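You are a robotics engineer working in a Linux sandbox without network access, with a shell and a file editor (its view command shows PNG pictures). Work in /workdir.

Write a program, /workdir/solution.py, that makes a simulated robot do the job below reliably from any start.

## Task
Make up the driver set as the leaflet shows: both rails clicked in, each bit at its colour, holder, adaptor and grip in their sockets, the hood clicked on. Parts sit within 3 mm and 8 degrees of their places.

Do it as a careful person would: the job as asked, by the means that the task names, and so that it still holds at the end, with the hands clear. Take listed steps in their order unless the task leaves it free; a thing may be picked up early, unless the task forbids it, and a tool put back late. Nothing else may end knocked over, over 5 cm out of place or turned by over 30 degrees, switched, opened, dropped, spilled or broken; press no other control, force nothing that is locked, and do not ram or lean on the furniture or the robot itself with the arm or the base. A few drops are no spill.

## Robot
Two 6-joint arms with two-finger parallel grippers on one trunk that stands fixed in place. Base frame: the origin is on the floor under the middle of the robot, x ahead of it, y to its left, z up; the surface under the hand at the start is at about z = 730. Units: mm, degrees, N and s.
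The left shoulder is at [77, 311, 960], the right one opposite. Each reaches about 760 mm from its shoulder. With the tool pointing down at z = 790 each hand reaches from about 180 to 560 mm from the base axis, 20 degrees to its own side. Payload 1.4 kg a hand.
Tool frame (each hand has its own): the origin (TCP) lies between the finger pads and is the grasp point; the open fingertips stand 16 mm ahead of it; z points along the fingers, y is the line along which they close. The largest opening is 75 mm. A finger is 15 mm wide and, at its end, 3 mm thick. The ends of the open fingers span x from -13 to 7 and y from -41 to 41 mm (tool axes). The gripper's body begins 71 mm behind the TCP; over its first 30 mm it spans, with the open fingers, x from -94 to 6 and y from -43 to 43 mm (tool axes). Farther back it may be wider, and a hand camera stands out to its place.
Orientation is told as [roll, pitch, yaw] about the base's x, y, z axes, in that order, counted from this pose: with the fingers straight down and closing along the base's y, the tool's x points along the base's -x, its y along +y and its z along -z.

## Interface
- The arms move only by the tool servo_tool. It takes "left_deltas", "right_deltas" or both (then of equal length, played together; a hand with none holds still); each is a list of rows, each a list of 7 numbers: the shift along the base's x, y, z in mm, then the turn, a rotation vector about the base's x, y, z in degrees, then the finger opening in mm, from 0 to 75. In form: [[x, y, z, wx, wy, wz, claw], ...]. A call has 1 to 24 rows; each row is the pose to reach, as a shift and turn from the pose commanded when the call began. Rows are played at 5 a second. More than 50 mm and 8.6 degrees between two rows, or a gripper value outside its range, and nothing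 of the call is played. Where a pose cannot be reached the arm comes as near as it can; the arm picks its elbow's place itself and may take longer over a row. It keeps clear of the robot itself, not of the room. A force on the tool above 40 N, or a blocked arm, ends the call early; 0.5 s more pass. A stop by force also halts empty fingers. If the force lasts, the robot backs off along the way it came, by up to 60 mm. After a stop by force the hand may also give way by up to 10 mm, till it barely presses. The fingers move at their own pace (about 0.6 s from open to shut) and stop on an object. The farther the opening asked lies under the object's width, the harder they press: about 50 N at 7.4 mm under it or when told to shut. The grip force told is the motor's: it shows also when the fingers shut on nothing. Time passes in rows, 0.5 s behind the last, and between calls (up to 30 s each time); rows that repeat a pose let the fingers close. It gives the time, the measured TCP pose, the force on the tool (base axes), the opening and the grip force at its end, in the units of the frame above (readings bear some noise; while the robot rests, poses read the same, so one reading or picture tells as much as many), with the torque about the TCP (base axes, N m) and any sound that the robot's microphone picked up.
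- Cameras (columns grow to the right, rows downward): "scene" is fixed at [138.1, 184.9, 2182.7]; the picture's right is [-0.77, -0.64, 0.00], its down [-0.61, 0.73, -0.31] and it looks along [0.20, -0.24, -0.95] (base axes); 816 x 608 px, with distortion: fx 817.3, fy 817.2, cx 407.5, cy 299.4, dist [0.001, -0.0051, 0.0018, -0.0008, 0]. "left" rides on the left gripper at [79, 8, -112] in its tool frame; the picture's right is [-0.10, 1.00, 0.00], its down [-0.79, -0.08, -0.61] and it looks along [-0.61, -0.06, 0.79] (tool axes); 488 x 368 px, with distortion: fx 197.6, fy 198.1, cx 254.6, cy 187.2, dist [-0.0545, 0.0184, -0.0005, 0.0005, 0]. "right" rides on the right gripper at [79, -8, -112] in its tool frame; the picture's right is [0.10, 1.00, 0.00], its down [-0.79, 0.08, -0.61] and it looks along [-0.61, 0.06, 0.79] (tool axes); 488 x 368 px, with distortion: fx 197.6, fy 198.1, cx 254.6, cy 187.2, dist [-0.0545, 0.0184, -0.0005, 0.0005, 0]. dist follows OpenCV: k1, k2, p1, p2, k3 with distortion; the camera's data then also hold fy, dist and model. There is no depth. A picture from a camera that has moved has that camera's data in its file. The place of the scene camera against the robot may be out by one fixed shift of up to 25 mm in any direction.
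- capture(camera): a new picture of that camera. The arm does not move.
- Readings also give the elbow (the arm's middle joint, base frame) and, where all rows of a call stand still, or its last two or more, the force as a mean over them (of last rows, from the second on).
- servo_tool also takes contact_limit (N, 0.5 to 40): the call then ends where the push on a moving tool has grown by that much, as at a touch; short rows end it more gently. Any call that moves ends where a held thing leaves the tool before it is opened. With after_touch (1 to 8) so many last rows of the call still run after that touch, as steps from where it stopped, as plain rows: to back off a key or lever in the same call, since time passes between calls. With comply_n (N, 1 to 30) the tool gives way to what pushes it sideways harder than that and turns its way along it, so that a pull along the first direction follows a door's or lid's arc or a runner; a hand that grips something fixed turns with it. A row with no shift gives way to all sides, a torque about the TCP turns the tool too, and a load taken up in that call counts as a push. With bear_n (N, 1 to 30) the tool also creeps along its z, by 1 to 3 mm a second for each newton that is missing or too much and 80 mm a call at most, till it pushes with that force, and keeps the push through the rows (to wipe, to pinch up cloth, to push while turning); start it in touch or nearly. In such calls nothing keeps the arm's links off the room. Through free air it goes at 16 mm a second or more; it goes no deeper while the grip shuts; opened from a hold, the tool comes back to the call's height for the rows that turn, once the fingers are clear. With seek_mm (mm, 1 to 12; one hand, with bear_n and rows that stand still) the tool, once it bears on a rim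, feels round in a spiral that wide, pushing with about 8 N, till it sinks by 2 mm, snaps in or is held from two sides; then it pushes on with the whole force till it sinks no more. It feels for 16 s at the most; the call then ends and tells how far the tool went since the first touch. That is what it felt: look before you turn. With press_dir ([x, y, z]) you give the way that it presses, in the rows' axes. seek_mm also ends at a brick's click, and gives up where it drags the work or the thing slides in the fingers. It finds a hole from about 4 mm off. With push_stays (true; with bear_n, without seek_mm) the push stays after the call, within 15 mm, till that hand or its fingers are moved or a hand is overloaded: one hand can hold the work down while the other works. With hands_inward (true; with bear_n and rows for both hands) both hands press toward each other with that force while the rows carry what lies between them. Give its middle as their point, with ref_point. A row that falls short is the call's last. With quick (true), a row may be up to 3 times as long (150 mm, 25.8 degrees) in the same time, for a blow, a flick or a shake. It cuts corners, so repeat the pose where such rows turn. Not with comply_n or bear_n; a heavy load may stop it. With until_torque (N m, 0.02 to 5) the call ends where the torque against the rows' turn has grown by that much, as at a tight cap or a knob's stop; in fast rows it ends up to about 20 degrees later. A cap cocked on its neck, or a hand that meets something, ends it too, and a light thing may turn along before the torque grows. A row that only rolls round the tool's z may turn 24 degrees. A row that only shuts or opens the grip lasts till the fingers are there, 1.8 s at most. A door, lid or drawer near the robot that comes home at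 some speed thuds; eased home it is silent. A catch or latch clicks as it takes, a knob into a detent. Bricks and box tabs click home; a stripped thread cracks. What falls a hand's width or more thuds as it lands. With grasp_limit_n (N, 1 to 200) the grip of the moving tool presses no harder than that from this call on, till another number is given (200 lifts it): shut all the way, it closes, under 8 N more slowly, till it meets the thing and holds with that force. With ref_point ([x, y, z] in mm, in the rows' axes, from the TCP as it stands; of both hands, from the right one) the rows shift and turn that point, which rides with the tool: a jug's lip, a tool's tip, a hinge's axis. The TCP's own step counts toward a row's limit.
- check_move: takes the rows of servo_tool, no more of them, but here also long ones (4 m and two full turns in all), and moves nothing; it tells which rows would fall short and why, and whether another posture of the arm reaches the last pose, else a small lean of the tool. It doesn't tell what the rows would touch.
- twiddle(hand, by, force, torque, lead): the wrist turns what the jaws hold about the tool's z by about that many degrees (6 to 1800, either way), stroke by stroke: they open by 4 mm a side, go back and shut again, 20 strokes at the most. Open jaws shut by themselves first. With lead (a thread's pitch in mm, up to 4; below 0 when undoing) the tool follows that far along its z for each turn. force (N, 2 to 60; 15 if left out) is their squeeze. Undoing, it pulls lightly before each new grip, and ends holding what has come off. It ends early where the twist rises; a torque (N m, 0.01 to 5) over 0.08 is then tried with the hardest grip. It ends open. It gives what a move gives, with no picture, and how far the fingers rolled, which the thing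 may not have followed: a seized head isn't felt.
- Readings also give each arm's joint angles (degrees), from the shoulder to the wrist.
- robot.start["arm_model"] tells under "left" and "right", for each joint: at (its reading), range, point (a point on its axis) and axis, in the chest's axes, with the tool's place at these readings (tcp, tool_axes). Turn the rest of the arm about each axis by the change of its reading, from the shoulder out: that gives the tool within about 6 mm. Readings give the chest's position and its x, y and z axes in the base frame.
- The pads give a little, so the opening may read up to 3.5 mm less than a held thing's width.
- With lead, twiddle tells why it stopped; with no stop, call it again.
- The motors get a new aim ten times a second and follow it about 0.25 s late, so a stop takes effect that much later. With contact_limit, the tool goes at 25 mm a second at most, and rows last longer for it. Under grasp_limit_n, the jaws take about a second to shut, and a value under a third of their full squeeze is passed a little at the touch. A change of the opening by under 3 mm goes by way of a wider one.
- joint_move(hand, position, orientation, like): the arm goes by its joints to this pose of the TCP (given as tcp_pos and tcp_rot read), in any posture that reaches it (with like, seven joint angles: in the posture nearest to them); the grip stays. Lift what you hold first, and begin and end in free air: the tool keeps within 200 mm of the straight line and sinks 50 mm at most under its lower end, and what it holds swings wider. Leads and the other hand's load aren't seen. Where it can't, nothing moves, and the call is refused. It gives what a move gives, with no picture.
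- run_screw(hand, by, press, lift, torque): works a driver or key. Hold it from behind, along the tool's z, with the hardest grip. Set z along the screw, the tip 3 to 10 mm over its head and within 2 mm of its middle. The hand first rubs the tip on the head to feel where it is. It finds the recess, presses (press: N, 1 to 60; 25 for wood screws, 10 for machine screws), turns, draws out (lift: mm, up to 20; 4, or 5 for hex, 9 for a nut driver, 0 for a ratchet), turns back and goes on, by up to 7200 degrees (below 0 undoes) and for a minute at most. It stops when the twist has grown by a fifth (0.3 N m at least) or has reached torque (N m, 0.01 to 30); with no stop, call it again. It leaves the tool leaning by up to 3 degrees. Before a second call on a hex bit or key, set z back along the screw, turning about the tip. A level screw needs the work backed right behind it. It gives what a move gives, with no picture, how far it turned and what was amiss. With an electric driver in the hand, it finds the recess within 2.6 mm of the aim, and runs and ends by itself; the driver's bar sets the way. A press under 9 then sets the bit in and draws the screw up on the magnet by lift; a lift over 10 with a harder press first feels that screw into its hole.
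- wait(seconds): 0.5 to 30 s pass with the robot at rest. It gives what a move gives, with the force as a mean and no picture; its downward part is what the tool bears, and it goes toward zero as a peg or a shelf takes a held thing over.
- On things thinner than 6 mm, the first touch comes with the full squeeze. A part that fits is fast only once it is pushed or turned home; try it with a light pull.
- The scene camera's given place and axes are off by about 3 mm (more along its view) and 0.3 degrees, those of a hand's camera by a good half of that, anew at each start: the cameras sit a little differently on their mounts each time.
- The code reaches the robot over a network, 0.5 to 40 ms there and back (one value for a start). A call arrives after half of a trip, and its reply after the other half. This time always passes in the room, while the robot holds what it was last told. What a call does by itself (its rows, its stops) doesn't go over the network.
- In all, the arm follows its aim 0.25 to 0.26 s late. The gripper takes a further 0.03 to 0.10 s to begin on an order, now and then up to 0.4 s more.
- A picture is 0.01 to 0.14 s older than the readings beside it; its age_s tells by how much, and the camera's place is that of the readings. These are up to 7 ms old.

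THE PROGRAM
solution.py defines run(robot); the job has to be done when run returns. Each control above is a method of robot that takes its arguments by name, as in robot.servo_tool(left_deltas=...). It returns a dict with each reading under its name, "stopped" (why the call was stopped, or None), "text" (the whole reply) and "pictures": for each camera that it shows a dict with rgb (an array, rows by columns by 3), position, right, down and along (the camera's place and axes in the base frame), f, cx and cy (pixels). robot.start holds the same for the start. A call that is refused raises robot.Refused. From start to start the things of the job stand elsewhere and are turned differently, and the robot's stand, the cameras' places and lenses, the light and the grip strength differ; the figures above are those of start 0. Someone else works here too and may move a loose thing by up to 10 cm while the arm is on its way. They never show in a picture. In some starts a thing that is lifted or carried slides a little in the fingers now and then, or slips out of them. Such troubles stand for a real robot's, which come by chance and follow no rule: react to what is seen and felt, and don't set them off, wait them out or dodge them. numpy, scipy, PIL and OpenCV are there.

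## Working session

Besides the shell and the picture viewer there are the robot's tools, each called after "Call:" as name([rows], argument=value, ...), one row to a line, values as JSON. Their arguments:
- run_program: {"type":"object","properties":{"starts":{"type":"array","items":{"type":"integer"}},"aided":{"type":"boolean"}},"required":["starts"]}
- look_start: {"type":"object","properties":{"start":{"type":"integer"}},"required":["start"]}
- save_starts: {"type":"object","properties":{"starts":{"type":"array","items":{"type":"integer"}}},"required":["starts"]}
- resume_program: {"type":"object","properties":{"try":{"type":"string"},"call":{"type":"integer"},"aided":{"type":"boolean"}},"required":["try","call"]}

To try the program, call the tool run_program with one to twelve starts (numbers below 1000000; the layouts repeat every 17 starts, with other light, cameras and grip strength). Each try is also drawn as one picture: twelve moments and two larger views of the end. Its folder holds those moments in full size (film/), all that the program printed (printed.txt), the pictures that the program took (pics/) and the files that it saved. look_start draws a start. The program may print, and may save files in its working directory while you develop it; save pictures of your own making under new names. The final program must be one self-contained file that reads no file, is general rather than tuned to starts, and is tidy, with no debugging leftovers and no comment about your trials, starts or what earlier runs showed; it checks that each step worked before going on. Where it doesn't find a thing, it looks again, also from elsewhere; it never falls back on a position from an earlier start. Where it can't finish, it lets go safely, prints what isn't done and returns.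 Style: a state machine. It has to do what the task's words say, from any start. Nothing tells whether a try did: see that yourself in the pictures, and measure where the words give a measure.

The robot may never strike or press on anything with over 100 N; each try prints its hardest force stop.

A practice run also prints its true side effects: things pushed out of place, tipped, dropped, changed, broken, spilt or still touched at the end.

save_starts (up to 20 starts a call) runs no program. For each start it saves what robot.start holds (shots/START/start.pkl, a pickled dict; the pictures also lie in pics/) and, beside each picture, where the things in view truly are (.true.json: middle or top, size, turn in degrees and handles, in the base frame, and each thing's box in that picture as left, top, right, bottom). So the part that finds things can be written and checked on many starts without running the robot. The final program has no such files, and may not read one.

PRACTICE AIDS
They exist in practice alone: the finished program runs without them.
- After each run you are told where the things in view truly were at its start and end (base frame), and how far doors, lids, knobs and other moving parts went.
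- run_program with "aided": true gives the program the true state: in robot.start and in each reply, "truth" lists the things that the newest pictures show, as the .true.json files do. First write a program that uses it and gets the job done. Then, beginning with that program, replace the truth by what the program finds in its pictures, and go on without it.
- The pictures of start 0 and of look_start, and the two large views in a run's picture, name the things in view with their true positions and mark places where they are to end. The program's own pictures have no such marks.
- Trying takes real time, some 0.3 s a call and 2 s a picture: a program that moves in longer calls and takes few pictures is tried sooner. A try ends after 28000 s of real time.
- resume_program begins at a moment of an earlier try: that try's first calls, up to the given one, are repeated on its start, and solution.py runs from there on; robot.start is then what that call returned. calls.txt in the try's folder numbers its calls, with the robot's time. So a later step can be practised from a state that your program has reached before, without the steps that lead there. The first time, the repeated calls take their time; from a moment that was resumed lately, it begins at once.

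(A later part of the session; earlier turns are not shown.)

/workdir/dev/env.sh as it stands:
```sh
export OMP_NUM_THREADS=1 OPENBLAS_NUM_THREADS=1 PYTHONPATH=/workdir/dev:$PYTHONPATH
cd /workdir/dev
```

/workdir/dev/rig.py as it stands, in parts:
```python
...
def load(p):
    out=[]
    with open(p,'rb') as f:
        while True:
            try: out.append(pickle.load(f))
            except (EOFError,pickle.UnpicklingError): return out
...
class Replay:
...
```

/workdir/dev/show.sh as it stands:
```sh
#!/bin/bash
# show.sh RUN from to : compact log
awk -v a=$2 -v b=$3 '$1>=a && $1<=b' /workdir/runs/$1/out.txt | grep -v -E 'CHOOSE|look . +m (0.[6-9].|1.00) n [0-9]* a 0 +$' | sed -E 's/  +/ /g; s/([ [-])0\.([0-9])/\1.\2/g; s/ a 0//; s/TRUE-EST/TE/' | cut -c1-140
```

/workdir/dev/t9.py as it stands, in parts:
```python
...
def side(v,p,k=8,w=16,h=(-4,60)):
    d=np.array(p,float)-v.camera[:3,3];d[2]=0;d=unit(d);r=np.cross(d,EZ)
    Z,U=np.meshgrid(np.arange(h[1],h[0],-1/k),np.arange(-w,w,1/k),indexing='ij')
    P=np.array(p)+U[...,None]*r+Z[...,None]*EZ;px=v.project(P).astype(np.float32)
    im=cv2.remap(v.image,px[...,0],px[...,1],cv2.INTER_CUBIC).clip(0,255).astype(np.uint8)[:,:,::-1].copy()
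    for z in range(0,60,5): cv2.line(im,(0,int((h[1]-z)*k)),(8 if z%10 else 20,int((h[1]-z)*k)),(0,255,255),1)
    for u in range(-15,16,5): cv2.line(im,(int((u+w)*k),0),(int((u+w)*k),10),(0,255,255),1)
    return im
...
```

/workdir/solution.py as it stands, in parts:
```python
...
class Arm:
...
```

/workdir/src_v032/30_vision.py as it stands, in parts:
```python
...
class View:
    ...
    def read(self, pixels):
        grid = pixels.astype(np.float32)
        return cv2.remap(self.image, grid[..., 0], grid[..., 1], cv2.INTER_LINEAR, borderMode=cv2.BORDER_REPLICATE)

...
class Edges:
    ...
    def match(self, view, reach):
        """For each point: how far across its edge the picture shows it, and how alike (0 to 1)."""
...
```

```bash
cd /workdir; cat src/80_hands.py; cat dev/hooks.py; ls runs/042_start177 | head -20
```

```text
# ---------------------------------------------------------------------------------------------
# Moves over the bench. One hand works at a time; the other waits at its own side.
# ---------------------------------------------------------------------------------------------

LEVEL = 80.0                                # over the board: higher than any part stands
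FLOOR_PUSH = 4.0                            # keeps a fingertip on the floor
RUN_IN = 18.0                               # the last stretch to a grasp, which runs between the pads


class Hands:
    def __init__(self, robot, bench):
        self.bench = bench
        self.arms = [Arm(robot, "left"), Arm(robot, "right")]

    def lack(self, arm, tools):
        """How much higher the hand would have to be at each pose to pass over everything with its load."""
        points = hand_at(tools, [WIDE_OPEN if arm.load is None else arm.opening])
        if arm.load is not None:
            points = np.concatenate([points, carry_each(tools @ arm.load.frame, arm.load.shape.cloud)], axis=1)
        ground = self.bench.ground
        floor = np.maximum(ground.grades[(3, *ground.cells(points))], self.bench.top + LEVEL)
        return (floor - points[..., 2]).max(1).clip(0)

    def way_out(self, arm, tool):
        """The poses by which a hand leaves this one for free air, if it isn't there yet."""
        if self.lack(arm, tool[None])[0] < 8:
            return [tool]
        clear = shifted(tool, RUN_IN * (upward(tool) if arm.load is None else EZ))
        return [clear, shifted(clear, EZ * self.lack(arm, clear[None])[0])]

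    def rise(self, arm):
        way = self.way_out(arm, arm.true)
        if len(way) > 1:
            arm.move(way, RISING)

    def descend(self, arm, tool):
        clear, over = (self.way_out(arm, tool) * 2)[:2]
        arm.move([shifted(clear, EZ * max(over[2, 3] - clear[2, 3] - 14, 0)), clear, tool], SINKING)

    def travel(self, arm, tool, claw=None):
        """Takes a hand through free air to above this pose. There its camera is calibrated, if it is not yet."""
        for other in self.arms:
            if other is not arm:
                self.park(other)
        self.cross(arm, self.way_out(arm, tool)[-1], claw)
        if arm.mount_match < 0.7 and arm.load is None:
            self.bench.calibrate(arm)
            if claw != arm.claw:
                arm.set_claw(claw)

    def cross(self, arm, goal, claw):
        self.rise(arm)
        first, last = arm.solve(np.array([arm.true, goal]))[0]
        between = np.linspace(first, last, int(np.abs(last - first).max() / 10) + 3)
        frames = shifted(arm.chain.forward(between), arm.sag.shift)
        lack = self.lack(arm, frames)
        lack = np.maximum(lack[1:-1], 0.6 * np.maximum(lack[2:], lack[:-2]))
        arm.move(list(shifted(frames[1:-1], np.outer(lack, EZ))) + [goal], CROSSING, claw)

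    def park(self, arm):
        if not arm.parked:
            heading = np.copysign(30, arm.chain.shoulder[1])
            place = arm.chain.shoulder * (1, 1, 0) + turn(EZ * heading) @ (270, 0, self.bench.top + 210)
            self.cross(arm, pose(place, tool_axes(heading, 0)), None if arm.load else WIDE_OPEN)
            arm.parked = True

    def look_at(self, point, height=105.0, roll=0.0, aside=0.0):
        """Looks at a point from as steep as can be, or that much aside, with the hand that does so best.
        Tells which it was."""
        options = []
        for arm, lean, beyond in itertools.product(self.arms, (12, 22, 32, 42), (25, -15, -60, -110)):
            heading = azimuth(point - arm.chain.shoulder)
            axes = tool_axes(heading, lean, roll)
            offset = turn(EZ * heading) @ EX * beyond + axes[:, 0] * (aside, aside, 0)
            tool = pose(point + axes[:, 2] * height / axes[2, 2] + offset, axes)
            cost = lean - 0.4 * beyond + 6 * arm.parked + length(point - arm.chain.shoulder) / 15
            options.append((cost + 20 * max(25 - arm.solve(self.way_out(arm, tool)[-1])[1], 0), arm, tool))
        _, arm, tool = min(options, key=lambda option: option[0])
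        self.travel(arm, tool, WIDE_OPEN)
        return arm if self.bench.look(arm) else None

    @staticmethod
    def feel_floor(arm, place):
        """Lowers the hand till a fingertip bears on the floor, and slides it along there to this place."""
        for _ in range(5):
            height = arm.true[2, 3]
            arm.press(arm.true[:3, 3], (0, 0, min(place[2] - height - 1, -2.5), 0, 0, 0), FLOOR_PUSH)
            log("  floor", arm.true[2, 3] - height, arm.true[2, 3] - place[2], arm.force)  #D
            if arm.true[2, 3] > height - 1.5:
                break
        slide = (place - arm.true[:3, 3])[:2]
        if length(slide) > 2:
            arm.press(arm.true[:3, 3], np.r_[slide, 0, 0, 0, 0], FLOOR_PUSH)

    def align(self, arm, goal, point, weights, near, looks):
        """Looks and trims till a point of the tool is where the goal has it. Tells how far off it may still be."""
        for _ in range(looks):
            self.bench.look(arm, survey=False)
            tip, wish = carry(arm.true, point), step_between(arm.true, goal())
            wish[:3] = carry(goal(), point) - tip
            log("  align", wish, length(weights @ wish))  #D
            left = arm.trim(tip, wish, weights, near)
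            if length(weights @ wish) < 5 * near:
                break
        return left
import pickle,os,time,numpy as np
from rig import Rig,Replay,Resumed
VAR=eval(open('/workdir/dev/var.txt').read())
S=dict(out=None,rig=None,shots=None,t0=time.time(),quiet=False)
def fmt(a):
    if isinstance(a,np.ndarray): return '['+' '.join('%.1f'%x if abs(x)>=1.5 else '%.2f'%x for x in a.ravel())+']'
    if isinstance(a,(float,np.floating)): return '%.2f'%a
    return str(a)
LIMIT=eval(open('/workdir/dev/limit.txt').read())
def halt():
    if S['out'] is None: return False
    r=S['rig'];return S.get('setbacks',0)>=LIMIT['setbacks'] or r.n>LIMIT['calls'] or time.time()-S['t0']>LIMIT['real'] or os.path.exists('/workdir/STOP')
def log(*a):
    if a and a[0]=='SETBACK': S['setbacks']=S.get('setbacks',0)+1
    if a and a[0] in('GRASP','CARRY','LINE_UP','SET_DOWN','RECOVER','CHOOSE'): S['state'],S['part'],S['moves']=a[0],a[1],0
    if a and a[0]=='  shut': S['state']='LIFT'
    if a and a[0]=='  way': S['state']='CROSS'
    if a and a[0]=='  look' and S.get('state')=='CROSS': S['state']='DOWN'
    if S['quiet']: return
    r=S['rig'];line=('%d '%r.n if r else '')+' '.join(fmt(x) for x in a)
    if S['out']: print(line,file=S['out'],flush=True)
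    else: print(line)
def wrap(robot):
    if isinstance(robot,Replay): S['rig']=robot;return robot
    if robot.start.get('t',0)>1 or 'arm_model' not in robot.start: robot=Resumed(robot,*VAR['resume'])
    if VAR.get('drops'): robot=Dropper(robot)
    S['rig']=Rig(robot);S['out']=open('out.txt','w');S['shots']=open('shots.pkl','wb');return S['rig']
def shot(arm,view,bodies,placed):
    if S['out'] or S.get('verbose'): log('  look',arm.side[0],'LOST' if not placed else '','m',view.match,'n',int(view.seen),'a',view.attempt,('held %.2f'%arm.load.match) if arm.load is not None else '',truth(arm,view,bodies))
    if S['shots']:
        pickle.dump(dict(n=S['rig'].n,side=arm.side,frame=view.frame,mount=view.mount,opening=arm.opening,placed=placed,prior=arm.true,fixed=[b.frame for b in bodies[:3]],parts=[(b.name,b.frame,b.on_hand,b.used,b.seen,b.match) for b in bodies[4:]]),S['shots']);S['shots'].flush()
def finish(): log('END cpu %.0f real %.0f'%(time.process_time(),time.time()-S['t0']))

TN={'rail':'bit rail','holder':'silver bit holder','adaptor':'gold socket adaptor','grip':'stubby grip','hood':'clear hood'}
def truth(arm,view,bodies):
    T=getattr(S['rig'],'last',{}).get('truth') or [];p=arm.load
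    for t in T:
        if t['name']=='driver set board': S['board']=np.array(t['centre'])-(40,0,2)
    if p is None or 'board' not in S: return ''
    f=view.frame@p.frame;c=f[:3,:3]@p.middle+f[:3,3]-bodies[0].frame[:3,3];c=bodies[0].frame[:3,:3].T@c+S['board']
    E=[(np.array(t['centre'])-c,t) for t in T if t['name']==TN.get(p.name,p.name.replace(' bit',' collar bit'))]
    if not E: return ''
    e,t=min(E,key=lambda x:np.linalg.norm(x[0]));return 'TRUE-EST '+fmt(e)+' tilt %s/%.0f'%(t.get('tilt',0),np.degrees(np.arccos(min(f[2,2],1))))

class Dropper:
    "lets parts fall on purpose, to try the recovery"
    def __init__(s,robot):
        s.robot=robot;s.start=robot.start;s.Refused=robot.Refused
        r=np.random.default_rng(int(abs(robot.start['pictures']['scene']['rgb'].sum()))+VAR.get('seed',0));s.plan={}
        for n in ['rail']+[c+' bit' for c in 'red orange yellow green blue purple pink white'.split()]+['holder','adaptor','grip','hood']:
            if r.random()<VAR['drops'].get(n,VAR['drops']['bit'] if 'bit' in n else 0): s.plan[n]=(r.choice(['LIFT','CROSS','DOWN'],p=[.25,.35,.4]),r.uniform(.55,1) if n else 0,r.random())
    def __getattr__(s,name):
        if name.startswith('__'): raise AttributeError(name)
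        def call(**kw):
            p=s.plan.get(S.get('part'))
            if name=='servo_tool' and p and p[0]==S.get('state'):
                key=list(kw)[0];rows=kw[key];side=key[:-7]
                if len(rows)>=7:
                    del s.plan[S['part']];k=int((len(rows)-3)*(p[1] if p[0]=='LIFT' else p[2]*(.75 if p[0]=='DOWN' else 1)))
                    w=min(75,(58 if S['part']=='hood' else 20)+14)
                    o=dict(s.robot.servo_tool(**{key:rows[:k+1]+[r[:6]+[w] for r in rows[k+1:k+3]]+[rows[min(k+2,len(rows)-1)][:6]+[c] for c in(w,0,0)]}))
                    o['stopped']='dropped on purpose';log('DROP',S['part'],p[0],np.array(o[side+'_tcp_pos']));return o
            return getattr(s.robot,name)(**kw)
        return call
calls.pkl
calls.txt
film
film.png
out.txt
pics
printed.txt
shots.pkl
solution.py
```

```bash
. /workdir/dev/env.sh; cat rig.py | head -60; python3 - <<'E'
import pickle
f=open('/workdir/runs/042_start177/calls.pkl','rb')
C=[]
try:
    while 1: C.append(pickle.load(f))
except EOFError: pass
print(len(C), type(C[1]), [type(x) for x in C[1]] if isinstance(C[1],(tuple,list)) else C[1].keys())
E
```

```text
# development only: a robot wrapper that logs all calls, and one that plays them back
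import pickle,os,time
class Rig:
    def __init__(s,robot):
        s.robot=robot;s.start=robot.start;s.Refused=robot.Refused;s.last=dict(robot.start);s.f=open('calls.pkl','wb');s.n=0
        pickle.dump(('start',{},dict(robot.start)),s.f)
    def __getattr__(s,name):
        if name.startswith('__') or name=='replay': raise AttributeError(name)
        def call(**kw):
            s.n+=1;t0=time.time()
            try: o=getattr(s.robot,name)(**kw)
            except s.Refused as e:
                pickle.dump((name,kw,{'refused':str(e)}),s.f);s.f.flush();raise
            s.last=dict(o);s.last['real']=time.time()-t0;pickle.dump((name,kw,s.last),s.f);s.f.flush();return o
        return call
def load(p):
    out=[]
    with open(p,'rb') as f:
        while True:
            try: out.append(pickle.load(f))
            except (EOFError,pickle.UnpicklingError): return out
class Halt(BaseException): pass
class Replay:
    replay=True
    class Refused(Exception): pass
    def __init__(s,run,stop=10**9): s.C=load(f'/workdir/runs/{run}/calls.pkl');s.start=s.last=s.C[0][2];s.n=0;s.stop=stop
    def __getattr__(s,name):
        if name.startswith('__'): raise AttributeError(name)
        def call(**kw):
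            if s.n>=s.stop or s.n+1>=len(s.C): raise Halt('end at %d'%s.n)
            if s.C[s.n+1][0]!=name: raise Halt('diverged at %d: %s, was %s'%(s.n+1,name,s.C[s.n+1][0]))
            s.n+=1;o=s.last=s.C[s.n][2]
            if 'refused' in o: raise s.Refused(o['refused'])
            return o
        return call
class Resumed:
    "replays the first n calls of a run, then goes live"
    def __init__(s,robot,run,n): s.robot=robot;s.old=Replay(run);s.k=n;s.start=s.old.start;s.Refused=robot.Refused
    def __getattr__(s,name):
        if name.startswith('__'): raise AttributeError(name)
        def call(**kw):
            if s.old.n<s.k:
                try: return getattr(s.old,name)(**kw)
                except s.old.Refused as e: raise s.Refused(str(e))
            return getattr(s.robot,name)(**kw)
        return call
351 <class 'tuple'> [<class 'str'>, <class 'dict'>, <class 'dict'>]
```

```bash
. /workdir/dev/env.sh; python3 - <<'E'
from rig import load
import numpy as np
C=load('/workdir/runs/042_start177/calls.pkl')
for n in range(59,101):
    name,kw,o=C[n]
    tr={t['name']:t for t in o.get('truth') or []}
    rails=[t['centre'] for t in (o.get('truth') or []) if t['name']=='bit rail']
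    print(n,name,len(kw.get('right_deltas',[])),o['right_tcp_pos'],o['right_tcp_rot'],o['right_contact_force'],o['right_joint angles'],o.get('heard'),o.get('stopped'), (tr.get('driver case',{}).get('centre'),rails) if name=='capture' else '')
print(C[64][2].keys())
print(C[64][2]['text'])
E
```

```text
59 servo_tool 11 [478.3, 55.1, 848.2] [-0.7, -31.5, 91.7] [1.6, 2.0, 0.5] [36.2, 57.1, 0.0, 51.4, 51.8, 64.9, -50.9] None None Traceback (most recent call last):
  File "<stdin>", line 8, in <module>
KeyError: 'right_tcp_pos'
```

```bash
. /workdir/dev/env.sh; python3 - <<'E'
from rig import load
import numpy as np
C=load('/workdir/runs/042_start177/calls.pkl')
for n in range(59,101):
    name,kw,o=C[n]
    tr={t['name']:t for t in o.get('truth') or []}
    rails=[t['centre'] for t in (o.get('truth') or []) if t['name']=='bit rail']
    if name=='capture': print(n,name,tr.get('driver case',{}).get('centre'),rails,o.get('heard'));continue
    print(n,len(kw.get('right_deltas',[])),o['right_tcp_pos'],o['right_tcp_rot'],o['right_contact_force'],o['right_joint angles'],o.get('heard'),o.get('stopped'), np.round(kw['right_deltas'][0][:3],1) if 'right_deltas' in kw else '')
print(C[64][2].keys())
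print(C[64][2]['text'])
E
```

```text
59 11 [478.3, 55.1, 848.2] [-0.7, -31.5, 91.7] [1.6, 2.0, 0.5] [36.2, 57.1, 0.0, 51.4, 51.8, 64.9, -50.9] None None [ -2.4  -3.8 -10.4]
60 capture [470.0, 20.0, 749.0] [[477.0, 68.0, 828.0], [620.0, -106.0, 747.0]] None
61 12 [477.1, 55.9, 784.1] [-0.1, -31.6, 91.1] [-1.1, -0.3, 0.3] [36.3, 60.9, 0.0, 58.9, 40.6, 64.8, -50.3] None None [  0.6   1.  -14.4]
62 capture [470.0, 20.0, 749.0] [[477.0, 68.0, 764.0], [620.0, -106.0, 747.0]] None
63 4 [479.1, 56.0, 784.2] [-0.8, -31.7, 92.0] [-4.4, -2.1, -0.4] [36.2, 60.9, 0.0, 58.9, 40.3, 64.8, -51.0] None None [  2.2   0.8 -12.6]
64 2 [480.1, 57.0, 785.8] [-0.9, -31.9, 92.2] [-7.1, -5.0, 0.2] [36.2, 61.1, 0.0, 58.4, 40.5, 64.6, -51.2] None None [ -8.   -1.2 -20.2]
65 4 [477.2, 55.2, 775.1] [0.5, -31.2, 91.5] [8.9, 5.2, 0.8] [36.2, 62.6, 0.0, 57.6, 41.2, 64.5, -51.2] snap None [-14.4  -6.  -24.4]
66 4 [477.2, 55.2, 774.6] [0.4, -31.3, 91.5] [5.2, 3.7, -2.6] [36.1, 62.5, 0.0, 57.9, 40.9, 64.5, -51.2] None None [-4.1  0.7 10.3]
67 4 [477.1, 55.4, 774.6] [0.3, -31.3, 91.6] [6.9, 4.4, 0.3] [36.2, 62.5, 0.0, 58.0, 40.8, 64.5, -51.2] None None [-0.4  3.7 17.7]
68 4 [477.0, 55.3, 774.7] [0.3, -31.2, 91.5] [4.2, 3.1, -1.7] [36.2, 62.5, 0.0, 58.0, 40.8, 64.5, -51.2] None None [ 0.3  0.2 18.4]
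69 4 [477.2, 55.1, 775.5] [0.3, -31.2, 91.6] [4.4, 3.4, -1.5] [36.2, 62.3, 0.0, 58.0, 40.9, 64.6, -51.2] None None [ 0.   0.  20.6]
70 4 [476.6, 53.0, 778.5] [0.3, -31.2, 91.4] [2.8, 2.0, -1.7] [36.0, 61.6, 0.0, 58.7, 41.0, 64.6, -51.3] None None [-1.5  3.1 25. ]
71 capture [468.0, 18.0, 754.0] [[475.0, 65.0, 757.0], [620.0, -106.0, 747.0]] None
72 4 [471.8, 50.7, 781.8] [1.4, -30.8, 91.4] [0.7, 1.0, -2.2] [36.0, 61.1, 0.0, 58.7, 42.7, 64.2, -51.7] None None [-2.8  4.6 30.8]
73 4 [472.8, 51.6, 782.3] [1.1, -30.9, 91.6] [0.4, -0.1, -1.2] [36.1, 61.1, 0.0, 58.7, 42.4, 64.3, -51.7] None None [10.4  4.6 28.2]
74 4 [477.1, 53.0, 782.9] [0.1, -31.4, 91.8] [-2.4, -1.6, -1.8] [36.0, 61.1, 0.0, 58.7, 41.3, 64.4, -51.5] None None [12.5  5.7 29. ]
75 2 [472.2, 52.7, 782.6] [1.3, -31.2, 91.4] [-1.5, -1.4, -1.8] [36.1, 61.1, 0.0, 58.7, 42.3, 64.0, -51.5] None None [-2.8  5.6 27.7]
76 4 [475.4, 51.9, 782.2] [0.4, -30.7, 91.6] [0.8, 0.2, -1.8] [36.1, 61.1, 0.0, 58.7, 41.9, 64.9, -51.5] None None [13.9  3.7 28.6]
77 2 [474.7, 54.4, 783.0] [0.2, -31.2, 91.9] [-0.4, -0.6, -0.9] [36.3, 61.1, 0.0, 58.7, 41.5, 64.5, -51.4] None None [ 8.4 12.3 30.7]
78 2 [475.6, 52.9, 782.7] [0.1, -30.8, 91.6] [-0.2, -0.5, -1.0] [36.2, 61.1, 0.0, 58.7, 41.6, 65.0, -51.2] None None [ 9.2  1.4 27.5]
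79 2 [475.9, 52.9, 782.8] [0.1, -31.0, 91.9] [2.6, 1.9, -1.7] [36.2, 61.1, 0.0, 58.7, 41.6, 64.8, -51.6] None None [ 4.3  8.6 28.9]
80 capture [468.0, 18.0, 758.0] [[475.0, 65.0, 761.0], [620.0, -106.0, 747.0]] None
81 4 [470.2, 50.3, 785.8] [0.8, -31.1, 91.7] [-6.6, -4.5, -2.7] [36.1, 59.6, 0.0, 60.8, 41.4, 64.3, -51.6] None None [-2.9  4.8 27.3]
82 4 [477.3, 55.0, 789.3] [-1.3, -32.1, 92.7] [0.6, 0.4, -3.0] [36.1, 59.6, 0.0, 60.5, 39.7, 64.4, -51.6] None None [17.8 10.6 37.4]
83 4 [475.8, 53.3, 792.8] [-0.4, -31.7, 92.2] [-3.9, -1.3, -2.8] [36.1, 59.5, 0.0, 59.6, 41.6, 64.4, -51.6] None None [ 0.  0. 25.]
84 2 [474.9, 54.3, 788.3] [-0.1, -31.5, 92.2] [-6.5, -4.2, -2.9] [36.2, 60.2, 0.0, 59.2, 41.5, 64.4, -51.6] None None [ -6.9  -0.5 -23.2]
85 2 [476.1, 53.4, 788.7] [-0.3, -31.3, 92.0] [0.7, 0.5, -1.3] [36.1, 60.2, 0.0, 59.1, 41.5, 64.7, -51.4] None None [ 8.   1.6 26.5]
86 2 [474.8, 54.5, 788.2] [-0.1, -31.4, 92.1] [3.4, 2.1, -2.6] [36.2, 60.2, 0.0, 59.3, 41.5, 64.5, -51.4] None None [ 2.5  8.1 28.7]
87 2 [475.4, 52.1, 788.1] [-0.1, -31.1, 91.7] [2.0, 1.0, -1.1] [36.1, 60.0, 0.0, 59.6, 41.4, 64.8, -51.2] None None [ 8.6  2.1 28.6]
88 4 [475.0, 53.4, 788.2] [-0.1, -31.6, 92.2] [-1.6, -1.3, -2.0] [36.1, 60.0, 0.0, 59.6, 41.3, 64.3, -51.7] None None [ 8.2 12.8 32.8]
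89 5 [471.8, 51.1, 776.8] [1.0, -30.9, 91.6] [-6.4, -3.6, 0.2] [36.1, 61.3, 0.0, 59.6, 41.3, 64.3, -51.7] None None [ -5.4  -4.  -18.8]
90 5 [471.9, 50.5, 777.3] [0.3, -31.5, 91.5] [3.8, 2.4, 0.5] [36.0, 60.0, 0.0, 62.2, 38.9, 64.4, -51.2] None None [ 1.6  0.8 12.9]
91 capture [464.0, 17.0, 753.0] [[470.0, 64.0, 757.0], [620.0, -106.0, 747.0]] None
92 3 [471.7, 49.4, 776.2] [0.1, -31.4, 91.5] [7.0, 4.8, 4.8] [36.0, 59.8, 0.0, 62.8, 38.4, 64.5, -51.2] None None [ -5.9  -7.  -11.5]
93 3 [471.6, 48.3, 774.9] [0.3, -31.2, 91.3] [-0.4, 1.2, 7.6] [36.0, 59.9, 0.0, 62.9, 38.5, 64.6, -51.2] None None [ -5.7  -7.1 -10.5]
94 3 [470.3, 47.3, 773.4] [0.6, -30.8, 91.1] [2.0, 1.0, 12.6] [36.0, 60.1, 0.0, 62.9, 38.7, 64.8, -51.2] None None [ -7.6  -9.1 -12.2]
95 3 [469.1, 46.1, 770.5] [0.9, -30.6, 90.9] [0.4, 2.2, 19.0] [36.0, 60.2, 0.0, 63.2, 38.6, 64.9, -51.1] None None [ -9.6 -10.8 -13.1]
96 3 [472.0, 50.1, 774.8] [-0.2, -31.5, 91.6] [1.1, 0.2, 3.0] [36.1, 59.8, 0.0, 63.2, 37.7, 64.6, -51.1] None stopped in row 3 (right hand): the arm was blocked; the commanded pose is now the measured one [-10.2 -10.9 -11.6]
97 0 [472.5, 50.6, 776.2] [-0.3, -31.7, 91.7] [-1.6, -0.2, 0.2] [36.0, 59.7, 0.0, 63.2, 37.7, 64.4, -51.1] None None 
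98 1 [472.5, 50.6, 776.3] [-0.3, -31.7, 91.7] [-1.6, -1.3, -0.6] [36.0, 59.7, 0.0, 63.2, 37.7, 64.4, -51.1] None None [0. 0. 0.]
99 11 [473.0, 50.8, 836.8] [0.8, -30.5, 90.6] [7.7, 4.9, -3.0] [36.2, 57.2, 0.0, 53.5, 51.1, 65.1, -50.6] None None [ 3.8  2.4 16.8]
100 capture [464.0, 15.0, 813.0] [[472.0, 62.0, 815.0], [620.0, -106.0, 747.0]] None
dict_keys(['stopped', 'text', 't', 'left_tcp_pos', 'left_tcp_rot', 'left_contact_force', 'left_moment', 'left_opening', 'left_finger_force', 'left_joint angles', 'left_elbow', 'right_tcp_pos', 'right_tcp_rot', 'right_contact_force', 'right_moment', 'right_opening', 'right_finger_force', 'right_joint angles', 'right_elbow', "right joints allow a turn about the tool's z of", 'chest position', 'chest axes', 'truth', 'pictures', 'real'])
t: 119.1
left_tcp_pos: [307.4, 424.8, 951.6]
left_tcp_rot: [0.2, 3.2, 28.8]
left_contact_force: [0.2, 0.0, 0.0]
left_moment: [0.02, 0.02, -0.01]
left_opening: 75.1
left_finger_force: 0.0
left_joint angles: [-27.0, 14.0, 0.0, 96.0, 73.3, 90.1, 1.8]
left_elbow: [134.8, 338.1, 1215.9]
right_tcp_pos: [480.1, 57.0, 785.8]
right_tcp_rot: [-0.9, -31.9, 92.2]
right_contact_force: [-7.1, -5.0, 0.2]
right_moment: [0.01, -0.02, 0.0]
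right_opening: 14.9
right_finger_force: 53.8
right_joint angles: [36.2, 61.1, 0.0, 58.4, 40.5, 64.6, -51.2]
right_elbow: [263.0, -151.9, 1088.3]
right joints allow a turn about the tool's z of: [170.0, -60.0]
chest position: [-0.0, -0.0, 959.9]
chest axes: [[1.0, 0.0, 0.0], [0.0, 1.0, 0.0], [0.0, 0.0, 1.0]]
```

```bash
. /workdir/dev/env.sh; cat > t98.py <<'E'
import sys,glob,re,collections
from rig import load
import numpy as np
cnt=collections.Counter();ex=collections.defaultdict(list)
for d in sorted(glob.glob('/workdir/runs/0[34][0-9]_start*')):
    if int(d.split('/')[-1][:3])<int(sys.argv[1]): continue
    try: C=load(d+'/calls.pkl');L=open(d+'/out.txt').read().splitlines()
    except Exception as e: continue
    st=[(int(l.split()[0]),l.split()[1],l.split()[2]) for l in L if re.match(r'\d+ [A-Z_]+ ',l) and l.split()[1] not in('SETBACK','END','DROP','SKIP')]
    for n,(name,kw,o) in enumerate(C):
        h=o.get('heard')
        if h:
            s=[x for x in st if x[0]<n]
            if s:
                k=(str(h),s[-1][1],s[-1][2] if s[-1][2] in('rail','hood','grip','holder','adaptor') else 'bit');cnt[k]+=1;ex[k].append((d[-12:],n))
for k,v in sorted(cnt.items()): print(k,v,ex[k][:3] if v<6 else '')
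E
timeout 550 python3 t98.py 38
```

```text
('pop', 'LET_GO', 'bit') 1 [('040_start158', 274)]
('snap', 'CLICK_IN', 'hood') 50 
('snap', 'CLICK_IN', 'rail') 102 
('snap', 'LINE_UP', 'bit') 1 [('040_start158', 289)]
('snap', 'LINE_UP', 'rail') 1 [('042_start177', 65)]
```

```bash
. /workdir/dev/env.sh; cat > t99.py <<'E'
import sys,importlib.util,numpy as np,hooks
from rig import Replay,Halt
run=sys.argv[1];stop=int(sys.argv[2])
spec=importlib.util.spec_from_file_location('sol',f'/workdir/runs/{run}/solution.py');sol=importlib.util.module_from_spec(spec);spec.loader.exec_module(sol)
hooks.S['quiet']=True
old=sol.Arm.tap
R=Replay(run,stop)
def tap(s,step):
    a=s.angles;st=s.stickier[np.sign(step).astype(int),range(6)].copy();c=s.command-a;old(s,step)
    print(R.n,s.side[0],'step',np.round(step,2),'got',np.round(s.angles-a,2),'stickier',np.round(st,2),'cmd-a',np.round(c[:3],2))
sol.Arm.tap=tap
try: sol.run(R)
except Halt as e: print(e)
E
python3 t99.py 042_start177 70
```

```text
28 r step [0.   0.   0.   0.   0.84 0.5 ] got [ 0.03  0.04 -0.1   0.    1.05  1.  ] stickier [0. 0. 0. 0. 0. 0.] cmd-a [-0.13  0.42 -0.51]
40 r step [ 0.17  0.    0.   -0.75  0.43 -0.36] got [ 0.4   0.   -0.01 -0.79  0.39 -0.5 ] stickier [ 0.    0.    0.    0.   -0.21  0.  ] cmd-a [-0.12  0.21  0.01]
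51 r step [ 0.   -0.63  0.    0.25 -0.3  -0.19] got [ 0.04 -1.1  -0.03  0.09 -0.38 -0.23] stickier [ 0.    0.    0.    0.    0.   -0.15] cmd-a [ 0.26 -0.08  0.02]
52 r step [0.   0.46 0.   0.21 0.18 0.  ] got [-0.    0.67 -0.    0.46  0.06  0.04] stickier [ 0.    0.    0.    0.16 -0.17  0.  ] cmd-a [0.22 0.26 0.05]
53 r step [-0.58  0.    0.   -0.41 -1.3  -0.16] got [-0.74 -0.04 -0.03 -0.28 -1.27 -0.19] stickier [ 0.    0.    0.   -0.05 -0.09 -0.18] cmd-a [ 0.22 -0.41  0.05]
54 r step [ 0.    0.    0.    0.   -0.4  -0.13] got [ 0.03  0.    0.01  0.01 -0.42 -0.22] stickier [ 0.    0.    0.    0.   -0.06 -0.21] cmd-a [ 0.16 -0.37  0.09]
63 r step [ 0.    0.35  0.   -0.32  0.   -0.72] got [-0.08  0.02 -0.   -0.3   0.02 -0.71] stickier [ 0.   -0.21  0.    0.08  0.   -0.3 ] cmd-a [-0.13  0.62 -0.22]
64 r step [ 0.    0.36  0.    0.   -0.27 -0.18] got [-0.03  0.1  -0.51  0.26 -0.19 -0.16] stickier [ 0.    0.09  0.    0.   -0.08 -0.3 ] cmd-a [-0.05  0.13 -0.22]
65 r step [ 0.    0.5   0.    0.18 -0.16  0.  ] got [-0.    1.54 -0.79  0.67 -0.1  -0.01] stickier [ 0.    0.35  0.   -0.09 -0.01  0.  ] cmd-a [-0.02  0.05  0.29]
66 r step [ 0.   -0.68  0.    0.22 -0.07  0.  ] got [-0.01 -0.08  0.3  -0.33 -0.03  0.02] stickier [ 0.   -0.3   0.   -0.39  0.06  0.  ] cmd-a [-0.02 -1.25  1.08]
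67 r step [ 0.   -0.73  0.    0.28 -0.07  0.  ] got [ 0.03 -0.04  0.09 -0.1   0.03 -0.02] stickier [ 0.   -0.    0.   -0.09  0.1   0.  ] cmd-a [-0.01 -0.8   0.78]
68 r step [ 0.   -0.74  0.    0.3   0.    0.  ] got [ 0.01 -0.02  0.01  0.03  0.04  0.05] stickier [0.   0.3  0.   0.21 0.   0.  ] cmd-a [-0.04 -0.89  0.69]
69 r step [ 0.   -0.73  0.    0.26  0.    0.  ] got [-0.01 -0.1   0.01  0.08  0.05 -0.05] stickier [0.   0.6  0.   0.48 0.   0.  ] cmd-a [-0.05 -0.92  0.68]
70 r step [ 0.   -0.62  0.    0.17 -0.11  0.  ] got [-0.15 -0.73  0.7   0.09 -0.01 -0.03] stickier [0.   0.9  0.   0.67 0.21 0.  ] cmd-a [-0.04 -0.83  0.68]
end at 70
```

```bash
. /workdir/dev/env.sh; ./show.sh 040_start158 245 300 | cut -c1-200; python3 - <<'E'
from rig import load
import numpy as np
C=load('/workdir/runs/040_start158/calls.pkl')
for n in range(262,296):
    name,kw,o=C[n]
    if name=='capture': print(n,name,[(t['name'][:6],t['centre'],t.get('tilt')) for t in (o.get('truth') or []) if t['name'] in('bit rail','driver case') or ('bit' in t['name'] and t['centre'][2]>769)],o.get('heard'));continue
    s='left' if 'left_deltas' in kw else 'right'
    print(n,s,len(kw.get(s+'_deltas',[])),o[s+'_tcp_pos'],o[s+'_tcp_rot'],o[s+'_contact_force'],o[s+'_opening'],o.get('heard'),o.get('stopped'))
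E
```

```text
246 look l m .81 n 730 held .69 TE [-.64 -.02 .22] tilt 2/0
246 push 5 2 .00 -> [.41 -.19 11.9 .21 -.33 1.08] [1.7 -2.5 7.6] 
248 look l m .83 n 733 held .68 TE [-.15 .26 .30] tilt 2/1
248 push 6 3 .00 -> [.99 -.48 11.8 .14 -.49 1.22] [-.70 -.60 8.3] 
250 look l m .79 n 742 held .60 TE [-1.03 .12 .28] tilt 2/1
250 push 2 3 -8 -> [1.9 -1.7 11.8 -.08 -.48 -6.6] [5.1 -5.2 2.6] 
252 look l m .83 n 719 held .62 TE [-.37 -.17 .28] tilt 2/0
252 push 2 3 -8 -> [1.8 -2.8 11.8 -.34 -.26 -14.5] [5.3 -5.8 2.7] 
254 look l m .86 n 665 held .52 TE [-.65 .19 .26] tilt 2/1
254 push 2 3 -8 -> [2.1 -3.2 11.8 -.28 -.48 -22.5] [3.5 -3.3 2.2] 
256 look l m .85 n 715 held .45 TE [-.97 .42 .30] tilt 2/0
256 push 2 3 -8 -> [2.1 -3.7 11.9 -.29 -.36 -30.3] [4.3 -4.3 1.8] 
258 look l m .83 n 686 held .45 TE [-.65 .19 -.30] tilt 2/0
258 push 2 3 -8 -> [1.8 -3.6 11.5 .08 -.38 -38.5] [-1.40 .60 1.30] 
260 look l m .83 n 665 held .46 TE [-.12 .75 -.45] tilt 2/0
260 push 2 3 -8 -> [2.1 -2.4 8.6 .14 -.31 -46.5] [-3.2 1.20 3.6] 
262 look l m .81 n 691 held .44 TE [-.09 .63 -.19] tilt 2/1
262 push 6 3 .00 -> [2.2 -2.5 4.4 -.21 -.53 -46.6] [-.40 .20 7.0] 
264 look l m .80 n 693 held .47 TE [-.15 .68 .36] tilt 2/0
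264 push 4.90 3 .00 -> [2.3 -2.4 3.8 -.26 -.33 -46.6] [-7.2 4.0 5.9] 
266 look l m .81 n 696 held .49 TE [-.19 .66 -.23] tilt 2/0
266 push 4.33 6 .00 -> [2.3 -2.4 3.4 -.29 -.29 -46.8] [-3.6 3.2 9.1] 
266 SQUARE_UP yellow bit left
270 look l m .80 n 695 held .47 TE [-.04 .54 -.15] tilt 2/0
270 push 0 0 .00 -> [2.0 -2.1 3.3 -.25 .03 -46.8] [-2.8 2.2 2.2] 
272 look l m .79 n 695 held .47 TE [-.04 .49 .53] tilt 1/0
272 push 0 0 .00 -> [2.1 -2.2 2.7 -.24 -.12 -46.8] [1.20 -.50 -.10] 
272 LET_GO yellow bit left
276 check yellow bit [2.1 -.01 .85 .59] 36.30 .78
276 APPROACH green bit left
276 pick left l40 t0 True [109.9]
278 GRASP green bit left
280 align [2.5 .92 .71 .01 -.12 .08] 1.96
281 trimmed [-.36 .08 .15 -.05 .10 -.08]
282 shut 10.50 [22.9 -.00 30.9]
284 look l m .90 n 771 held .64 TE [1.07 -.88 -.27] tilt 0/1
284 lifted 10.50
284 CARRY green bit left
284 way 4.81 seat l40 t0 [31.2]
286 look l m .87 n 661 held .64 TE [.59 .67 -.58] tilt 0/0
287 LINE_UP green bit left
288 look l m .84 n 826 held .70 TE [.89 -.03 .20] tilt 1/0
288 align [.82 -1.25 -2.0 -.03 -.46 -.09] 2.30
292 trimmed [-.03 -.15 .07 .02 -.06 .05]
293 look l m .84 n 782 held .74 TE [.36 -.05 .16] tilt 1/0
293 align [.52 -.06 .98 .06 -.23 .41] .41
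295 trimmed [.06 .08 .19 .01 -.03 .04]
296 dip -> [.18 -.86 13.3 .05 .17 -.41]
296 SLIP_IN green bit left
298 look l m .82 n 727 held .53 TE [.43 -.15 .47] tilt 0/0
298 push 5 2 .00 -> [-.42 .31 4.7 -.22 .04 -.32] [.40 -1.10 2.6] 
300 look l m .78 n 703 held .46 TE [.43 -.08 .48] tilt 0/0
300 push 5.23 3 .00 -> [-.16 .36 -.28 -.09 .10 -.45] [-5.9 7.0 4.1] 
300 LET_GO green bit left
262 capture [('red co', [526.0, 0.0, 773.0], 0), ('orange', [527.0, -21.0, 773.0], 3), ('yellow', [527.0, -44.0, 777.0], 2), ('bit ra', [526.0, -33.0, 753.0], 0), ('bit ra', [527.0, -127.0, 753.0], 0), ('driver', [519.0, -80.0, 749.0], 0)] None
263 left 5 [523.4, -45.7, 791.9] [-3.2, -41.8, -40.9] [-7.2, 4.0, 5.9] 10.5 None None
264 capture [('red co', [526.0, 0.0, 773.0], 0), ('orange', [527.0, -21.0, 773.0], 4), ('yellow', [527.0, -44.0, 777.0], 2), ('bit ra', [526.0, -33.0, 753.0], 0), ('bit ra', [527.0, -127.0, 753.0], 0), ('driver', [519.0, -80.0, 749.0], 0)] None
265 left 4 [522.8, -45.5, 790.6] [-3.3, -41.6, -40.9] [-3.6, 3.2, 9.1] 10.5 None None
266 capture [('red co', [526.0, 0.0, 773.0], 0), ('orange', [527.0, -21.0, 773.0], 4), ('yellow', [527.0, -44.0, 776.0], 2), ('bit ra', [526.0, -33.0, 753.0], 0), ('bit ra', [527.0, -127.0, 753.0], 0), ('driver', [519.0, -80.0, 749.0], 0)] None
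267 left 2 [523.6, -46.9, 793.6] [-3.2, -42.0, -41.0] [1.7, -0.9, 2.0] 10.5 None None
268 left 1 [523.5, -47.1, 793.6] [-3.2, -42.0, -41.1] [0.1, -0.6, 1.0] 11.3 None None
269 left 4 [523.6, -46.1, 793.2] [-3.4, -41.7, -40.9] [-2.8, 2.2, 2.2] 11.3 None None
270 capture [('red co', [526.0, 0.0, 773.0], 0), ('orange', [527.0, -20.0, 773.0], 5), ('yellow', [527.0, -44.0, 776.0], 2), ('bit ra', [526.0, -33.0, 753.0], 0), ('bit ra', [527.0, -127.0, 753.0], 0), ('driver', [519.0, -80.0, 749.0], 0)] None
271 left 3 [522.5, -47.5, 792.9] [-3.0, -41.8, -41.3] [1.2, -0.5, -0.1] 11.3 None None
272 capture [('red co', [526.0, 0.0, 773.0], 0), ('orange', [527.0, -20.0, 773.0], 5), ('yellow', [527.0, -44.0, 776.0], 1), ('bit ra', [526.0, -33.0, 753.0], 0), ('bit ra', [527.0, -127.0, 753.0], 0), ('driver', [519.0, -80.0, 749.0], 0)] None
273 left 1 [522.7, -47.7, 793.1] [-3.2, -41.9, -41.2] [2.1, -2.3, 1.3] 11.3 None None
274 left 1 [522.4, -49.9, 793.7] [-3.6, -42.2, -41.2] [0.8, -0.9, 0.3] 19.1 pop None
275 left 9 [523.0, -49.3, 839.2] [-3.7, -42.2, -41.2] [1.2, -0.9, -1.0] 19.1 None None
276 capture [('red co', [528.0, 1.0, 773.0], 0), ('orange', [528.0, -22.0, 773.0], 0), ('yellow', [528.0, -43.0, 773.0], 0), ('bit ra', [528.0, -32.0, 753.0], 0), ('bit ra', [528.0, -126.0, 753.0], 0), ('driver', [521.0, -79.0, 749.0], 0)] None
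277 left 14 [495.1, 222.0, 836.6] [-2.0, -39.9, -56.0] [3.6, 0.1, -0.1] 25.4 None None
278 capture [('red co', [528.0, 1.0, 773.0], 0), ('orange', [528.0, -22.0, 773.0], 0), ('yellow', [528.0, -43.0, 773.0], 0), ('bit ra', [528.0, -32.0, 753.0], 0), ('bit ra', [528.0, -126.0, 753.0], 0), ('driver', [521.0, -79.0, 749.0], 0)] None
279 left 11 [494.4, 222.4, 777.4] [-1.8, -39.9, -56.2] [-1.5, -0.9, 0.7] 25.4 None None
280 capture [('red co', [528.0, 1.0, 773.0], 0), ('orange', [528.0, -22.0, 773.0], 0), ('yellow', [528.0, -43.0, 773.0], 0), ('bit ra', [528.0, -32.0, 753.0], 0), ('bit ra', [528.0, -126.0, 753.0], 0), ('driver', [521.0, -79.0, 749.0], 0)] None
281 left 4 [497.5, 223.2, 777.9] [-1.1, -40.0, -56.0] [-1.4, -0.2, 0.8] 25.4 None None
282 left 1 [497.5, 223.2, 777.9] [-1.1, -40.0, -56.0] [-1.1, -0.1, -0.1] 10.5 None None
283 left 12 [498.3, 223.3, 859.7] [-0.7, -40.3, -56.3] [-0.8, 0.3, -0.9] 10.5 None None
284 capture [('red co', [528.0, 1.0, 773.0], 0), ('orange', [528.0, -22.0, 773.0], 0), ('yellow', [528.0, -43.0, 773.0], 0), ('green ', [502.0, 220.0, 846.0], 0), ('bit ra', [528.0, -32.0, 753.0], 0), ('bit ra', [528.0, -126.0, 753.0], 0), ('driver', [521.0, -79.0, 749.0], 0)] None
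285 left 19 [524.2, -69.0, 864.1] [-3.6, -40.6, 5.9] [4.3, -3.2, -0.3] 10.5 None None
286 capture [('red co', [528.0, 1.0, 773.0], 0), ('orange', [528.0, -22.0, 773.0], 0), ('yellow', [528.0, -43.0, 773.0], 0), ('green ', [528.0, -63.0, 846.0], 0), ('bit ra', [528.0, -32.0, 753.0], 0), ('bit ra', [528.0, -126.0, 753.0], 0), ('driver', [521.0, -79.0, 749.0], 0)] None
287 left 11 [523.7, -70.8, 807.7] [-3.6, -40.1, 5.7] [-1.1, 1.7, 1.0] 10.5 None None
288 capture [('red co', [528.0, 1.0, 773.0], 0), ('orange', [528.0, -22.0, 773.0], 0), ('yellow', [528.0, -43.0, 773.0], 0), ('green ', [528.0, -65.0, 790.0], 1), ('bit ra', [528.0, -32.0, 753.0], 0), ('bit ra', [528.0, -126.0, 753.0], 0), ('driver', [521.0, -79.0, 749.0], 0)] None
289 left 4 [523.2, -70.1, 802.5] [-3.7, -40.0, 6.1] [4.3, -4.5, 0.9] 10.5 snap None
290 left 2 [522.9, -71.0, 802.9] [-4.1, -40.0, 6.6] [2.9, -1.5, -1.1] 10.5 None None
291 left 4 [524.6, -71.7, 805.6] [-4.1, -40.4, 6.1] [0.0, 0.0, -0.5] 10.5 None None
292 left 4 [524.2, -71.7, 805.4] [-3.8, -40.3, 5.3] [-2.6, 3.7, -0.7] 10.5 None None
293 capture [('red co', [528.0, 1.0, 773.0], 0), ('orange', [528.0, -22.0, 773.0], 0), ('yellow', [528.0, -43.0, 773.0], 0), ('green ', [528.0, -66.0, 787.0], 1), ('bit ra', [528.0, -32.0, 753.0], 0), ('bit ra', [528.0, -126.0, 753.0], 0), ('driver', [521.0, -79.0, 749.0], 0)] None
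294 left 2 [524.4, -71.8, 805.6] [-3.9, -40.4, 5.6] [-0.5, 0.5, -0.8] 10.5 None None
295 left 2 [524.4, -71.7, 805.6] [-3.7, -40.4, 5.3] [0.3, 0.4, -0.8] 10.5 None None
```

```bash
. /workdir/dev/env.sh; timeout 570 python3 t98.py 30; ls -d ../runs/0[34][0-9]_* | wc -l; ls -d ../runs/0[34][0-9]_*/calls.pkl | wc -l
```

```text
('pop', 'LET_GO', 'bit') 1 [('040_start158', 274)]
('snap', 'CLICK_IN', 'hood') 88 
('snap', 'CLICK_IN', 'rail') 183 
('snap', 'LINE_UP', 'bit') 1 [('040_start158', 289)]
('snap', 'LINE_UP', 'rail') 1 [('042_start177', 65)]
96
93
```

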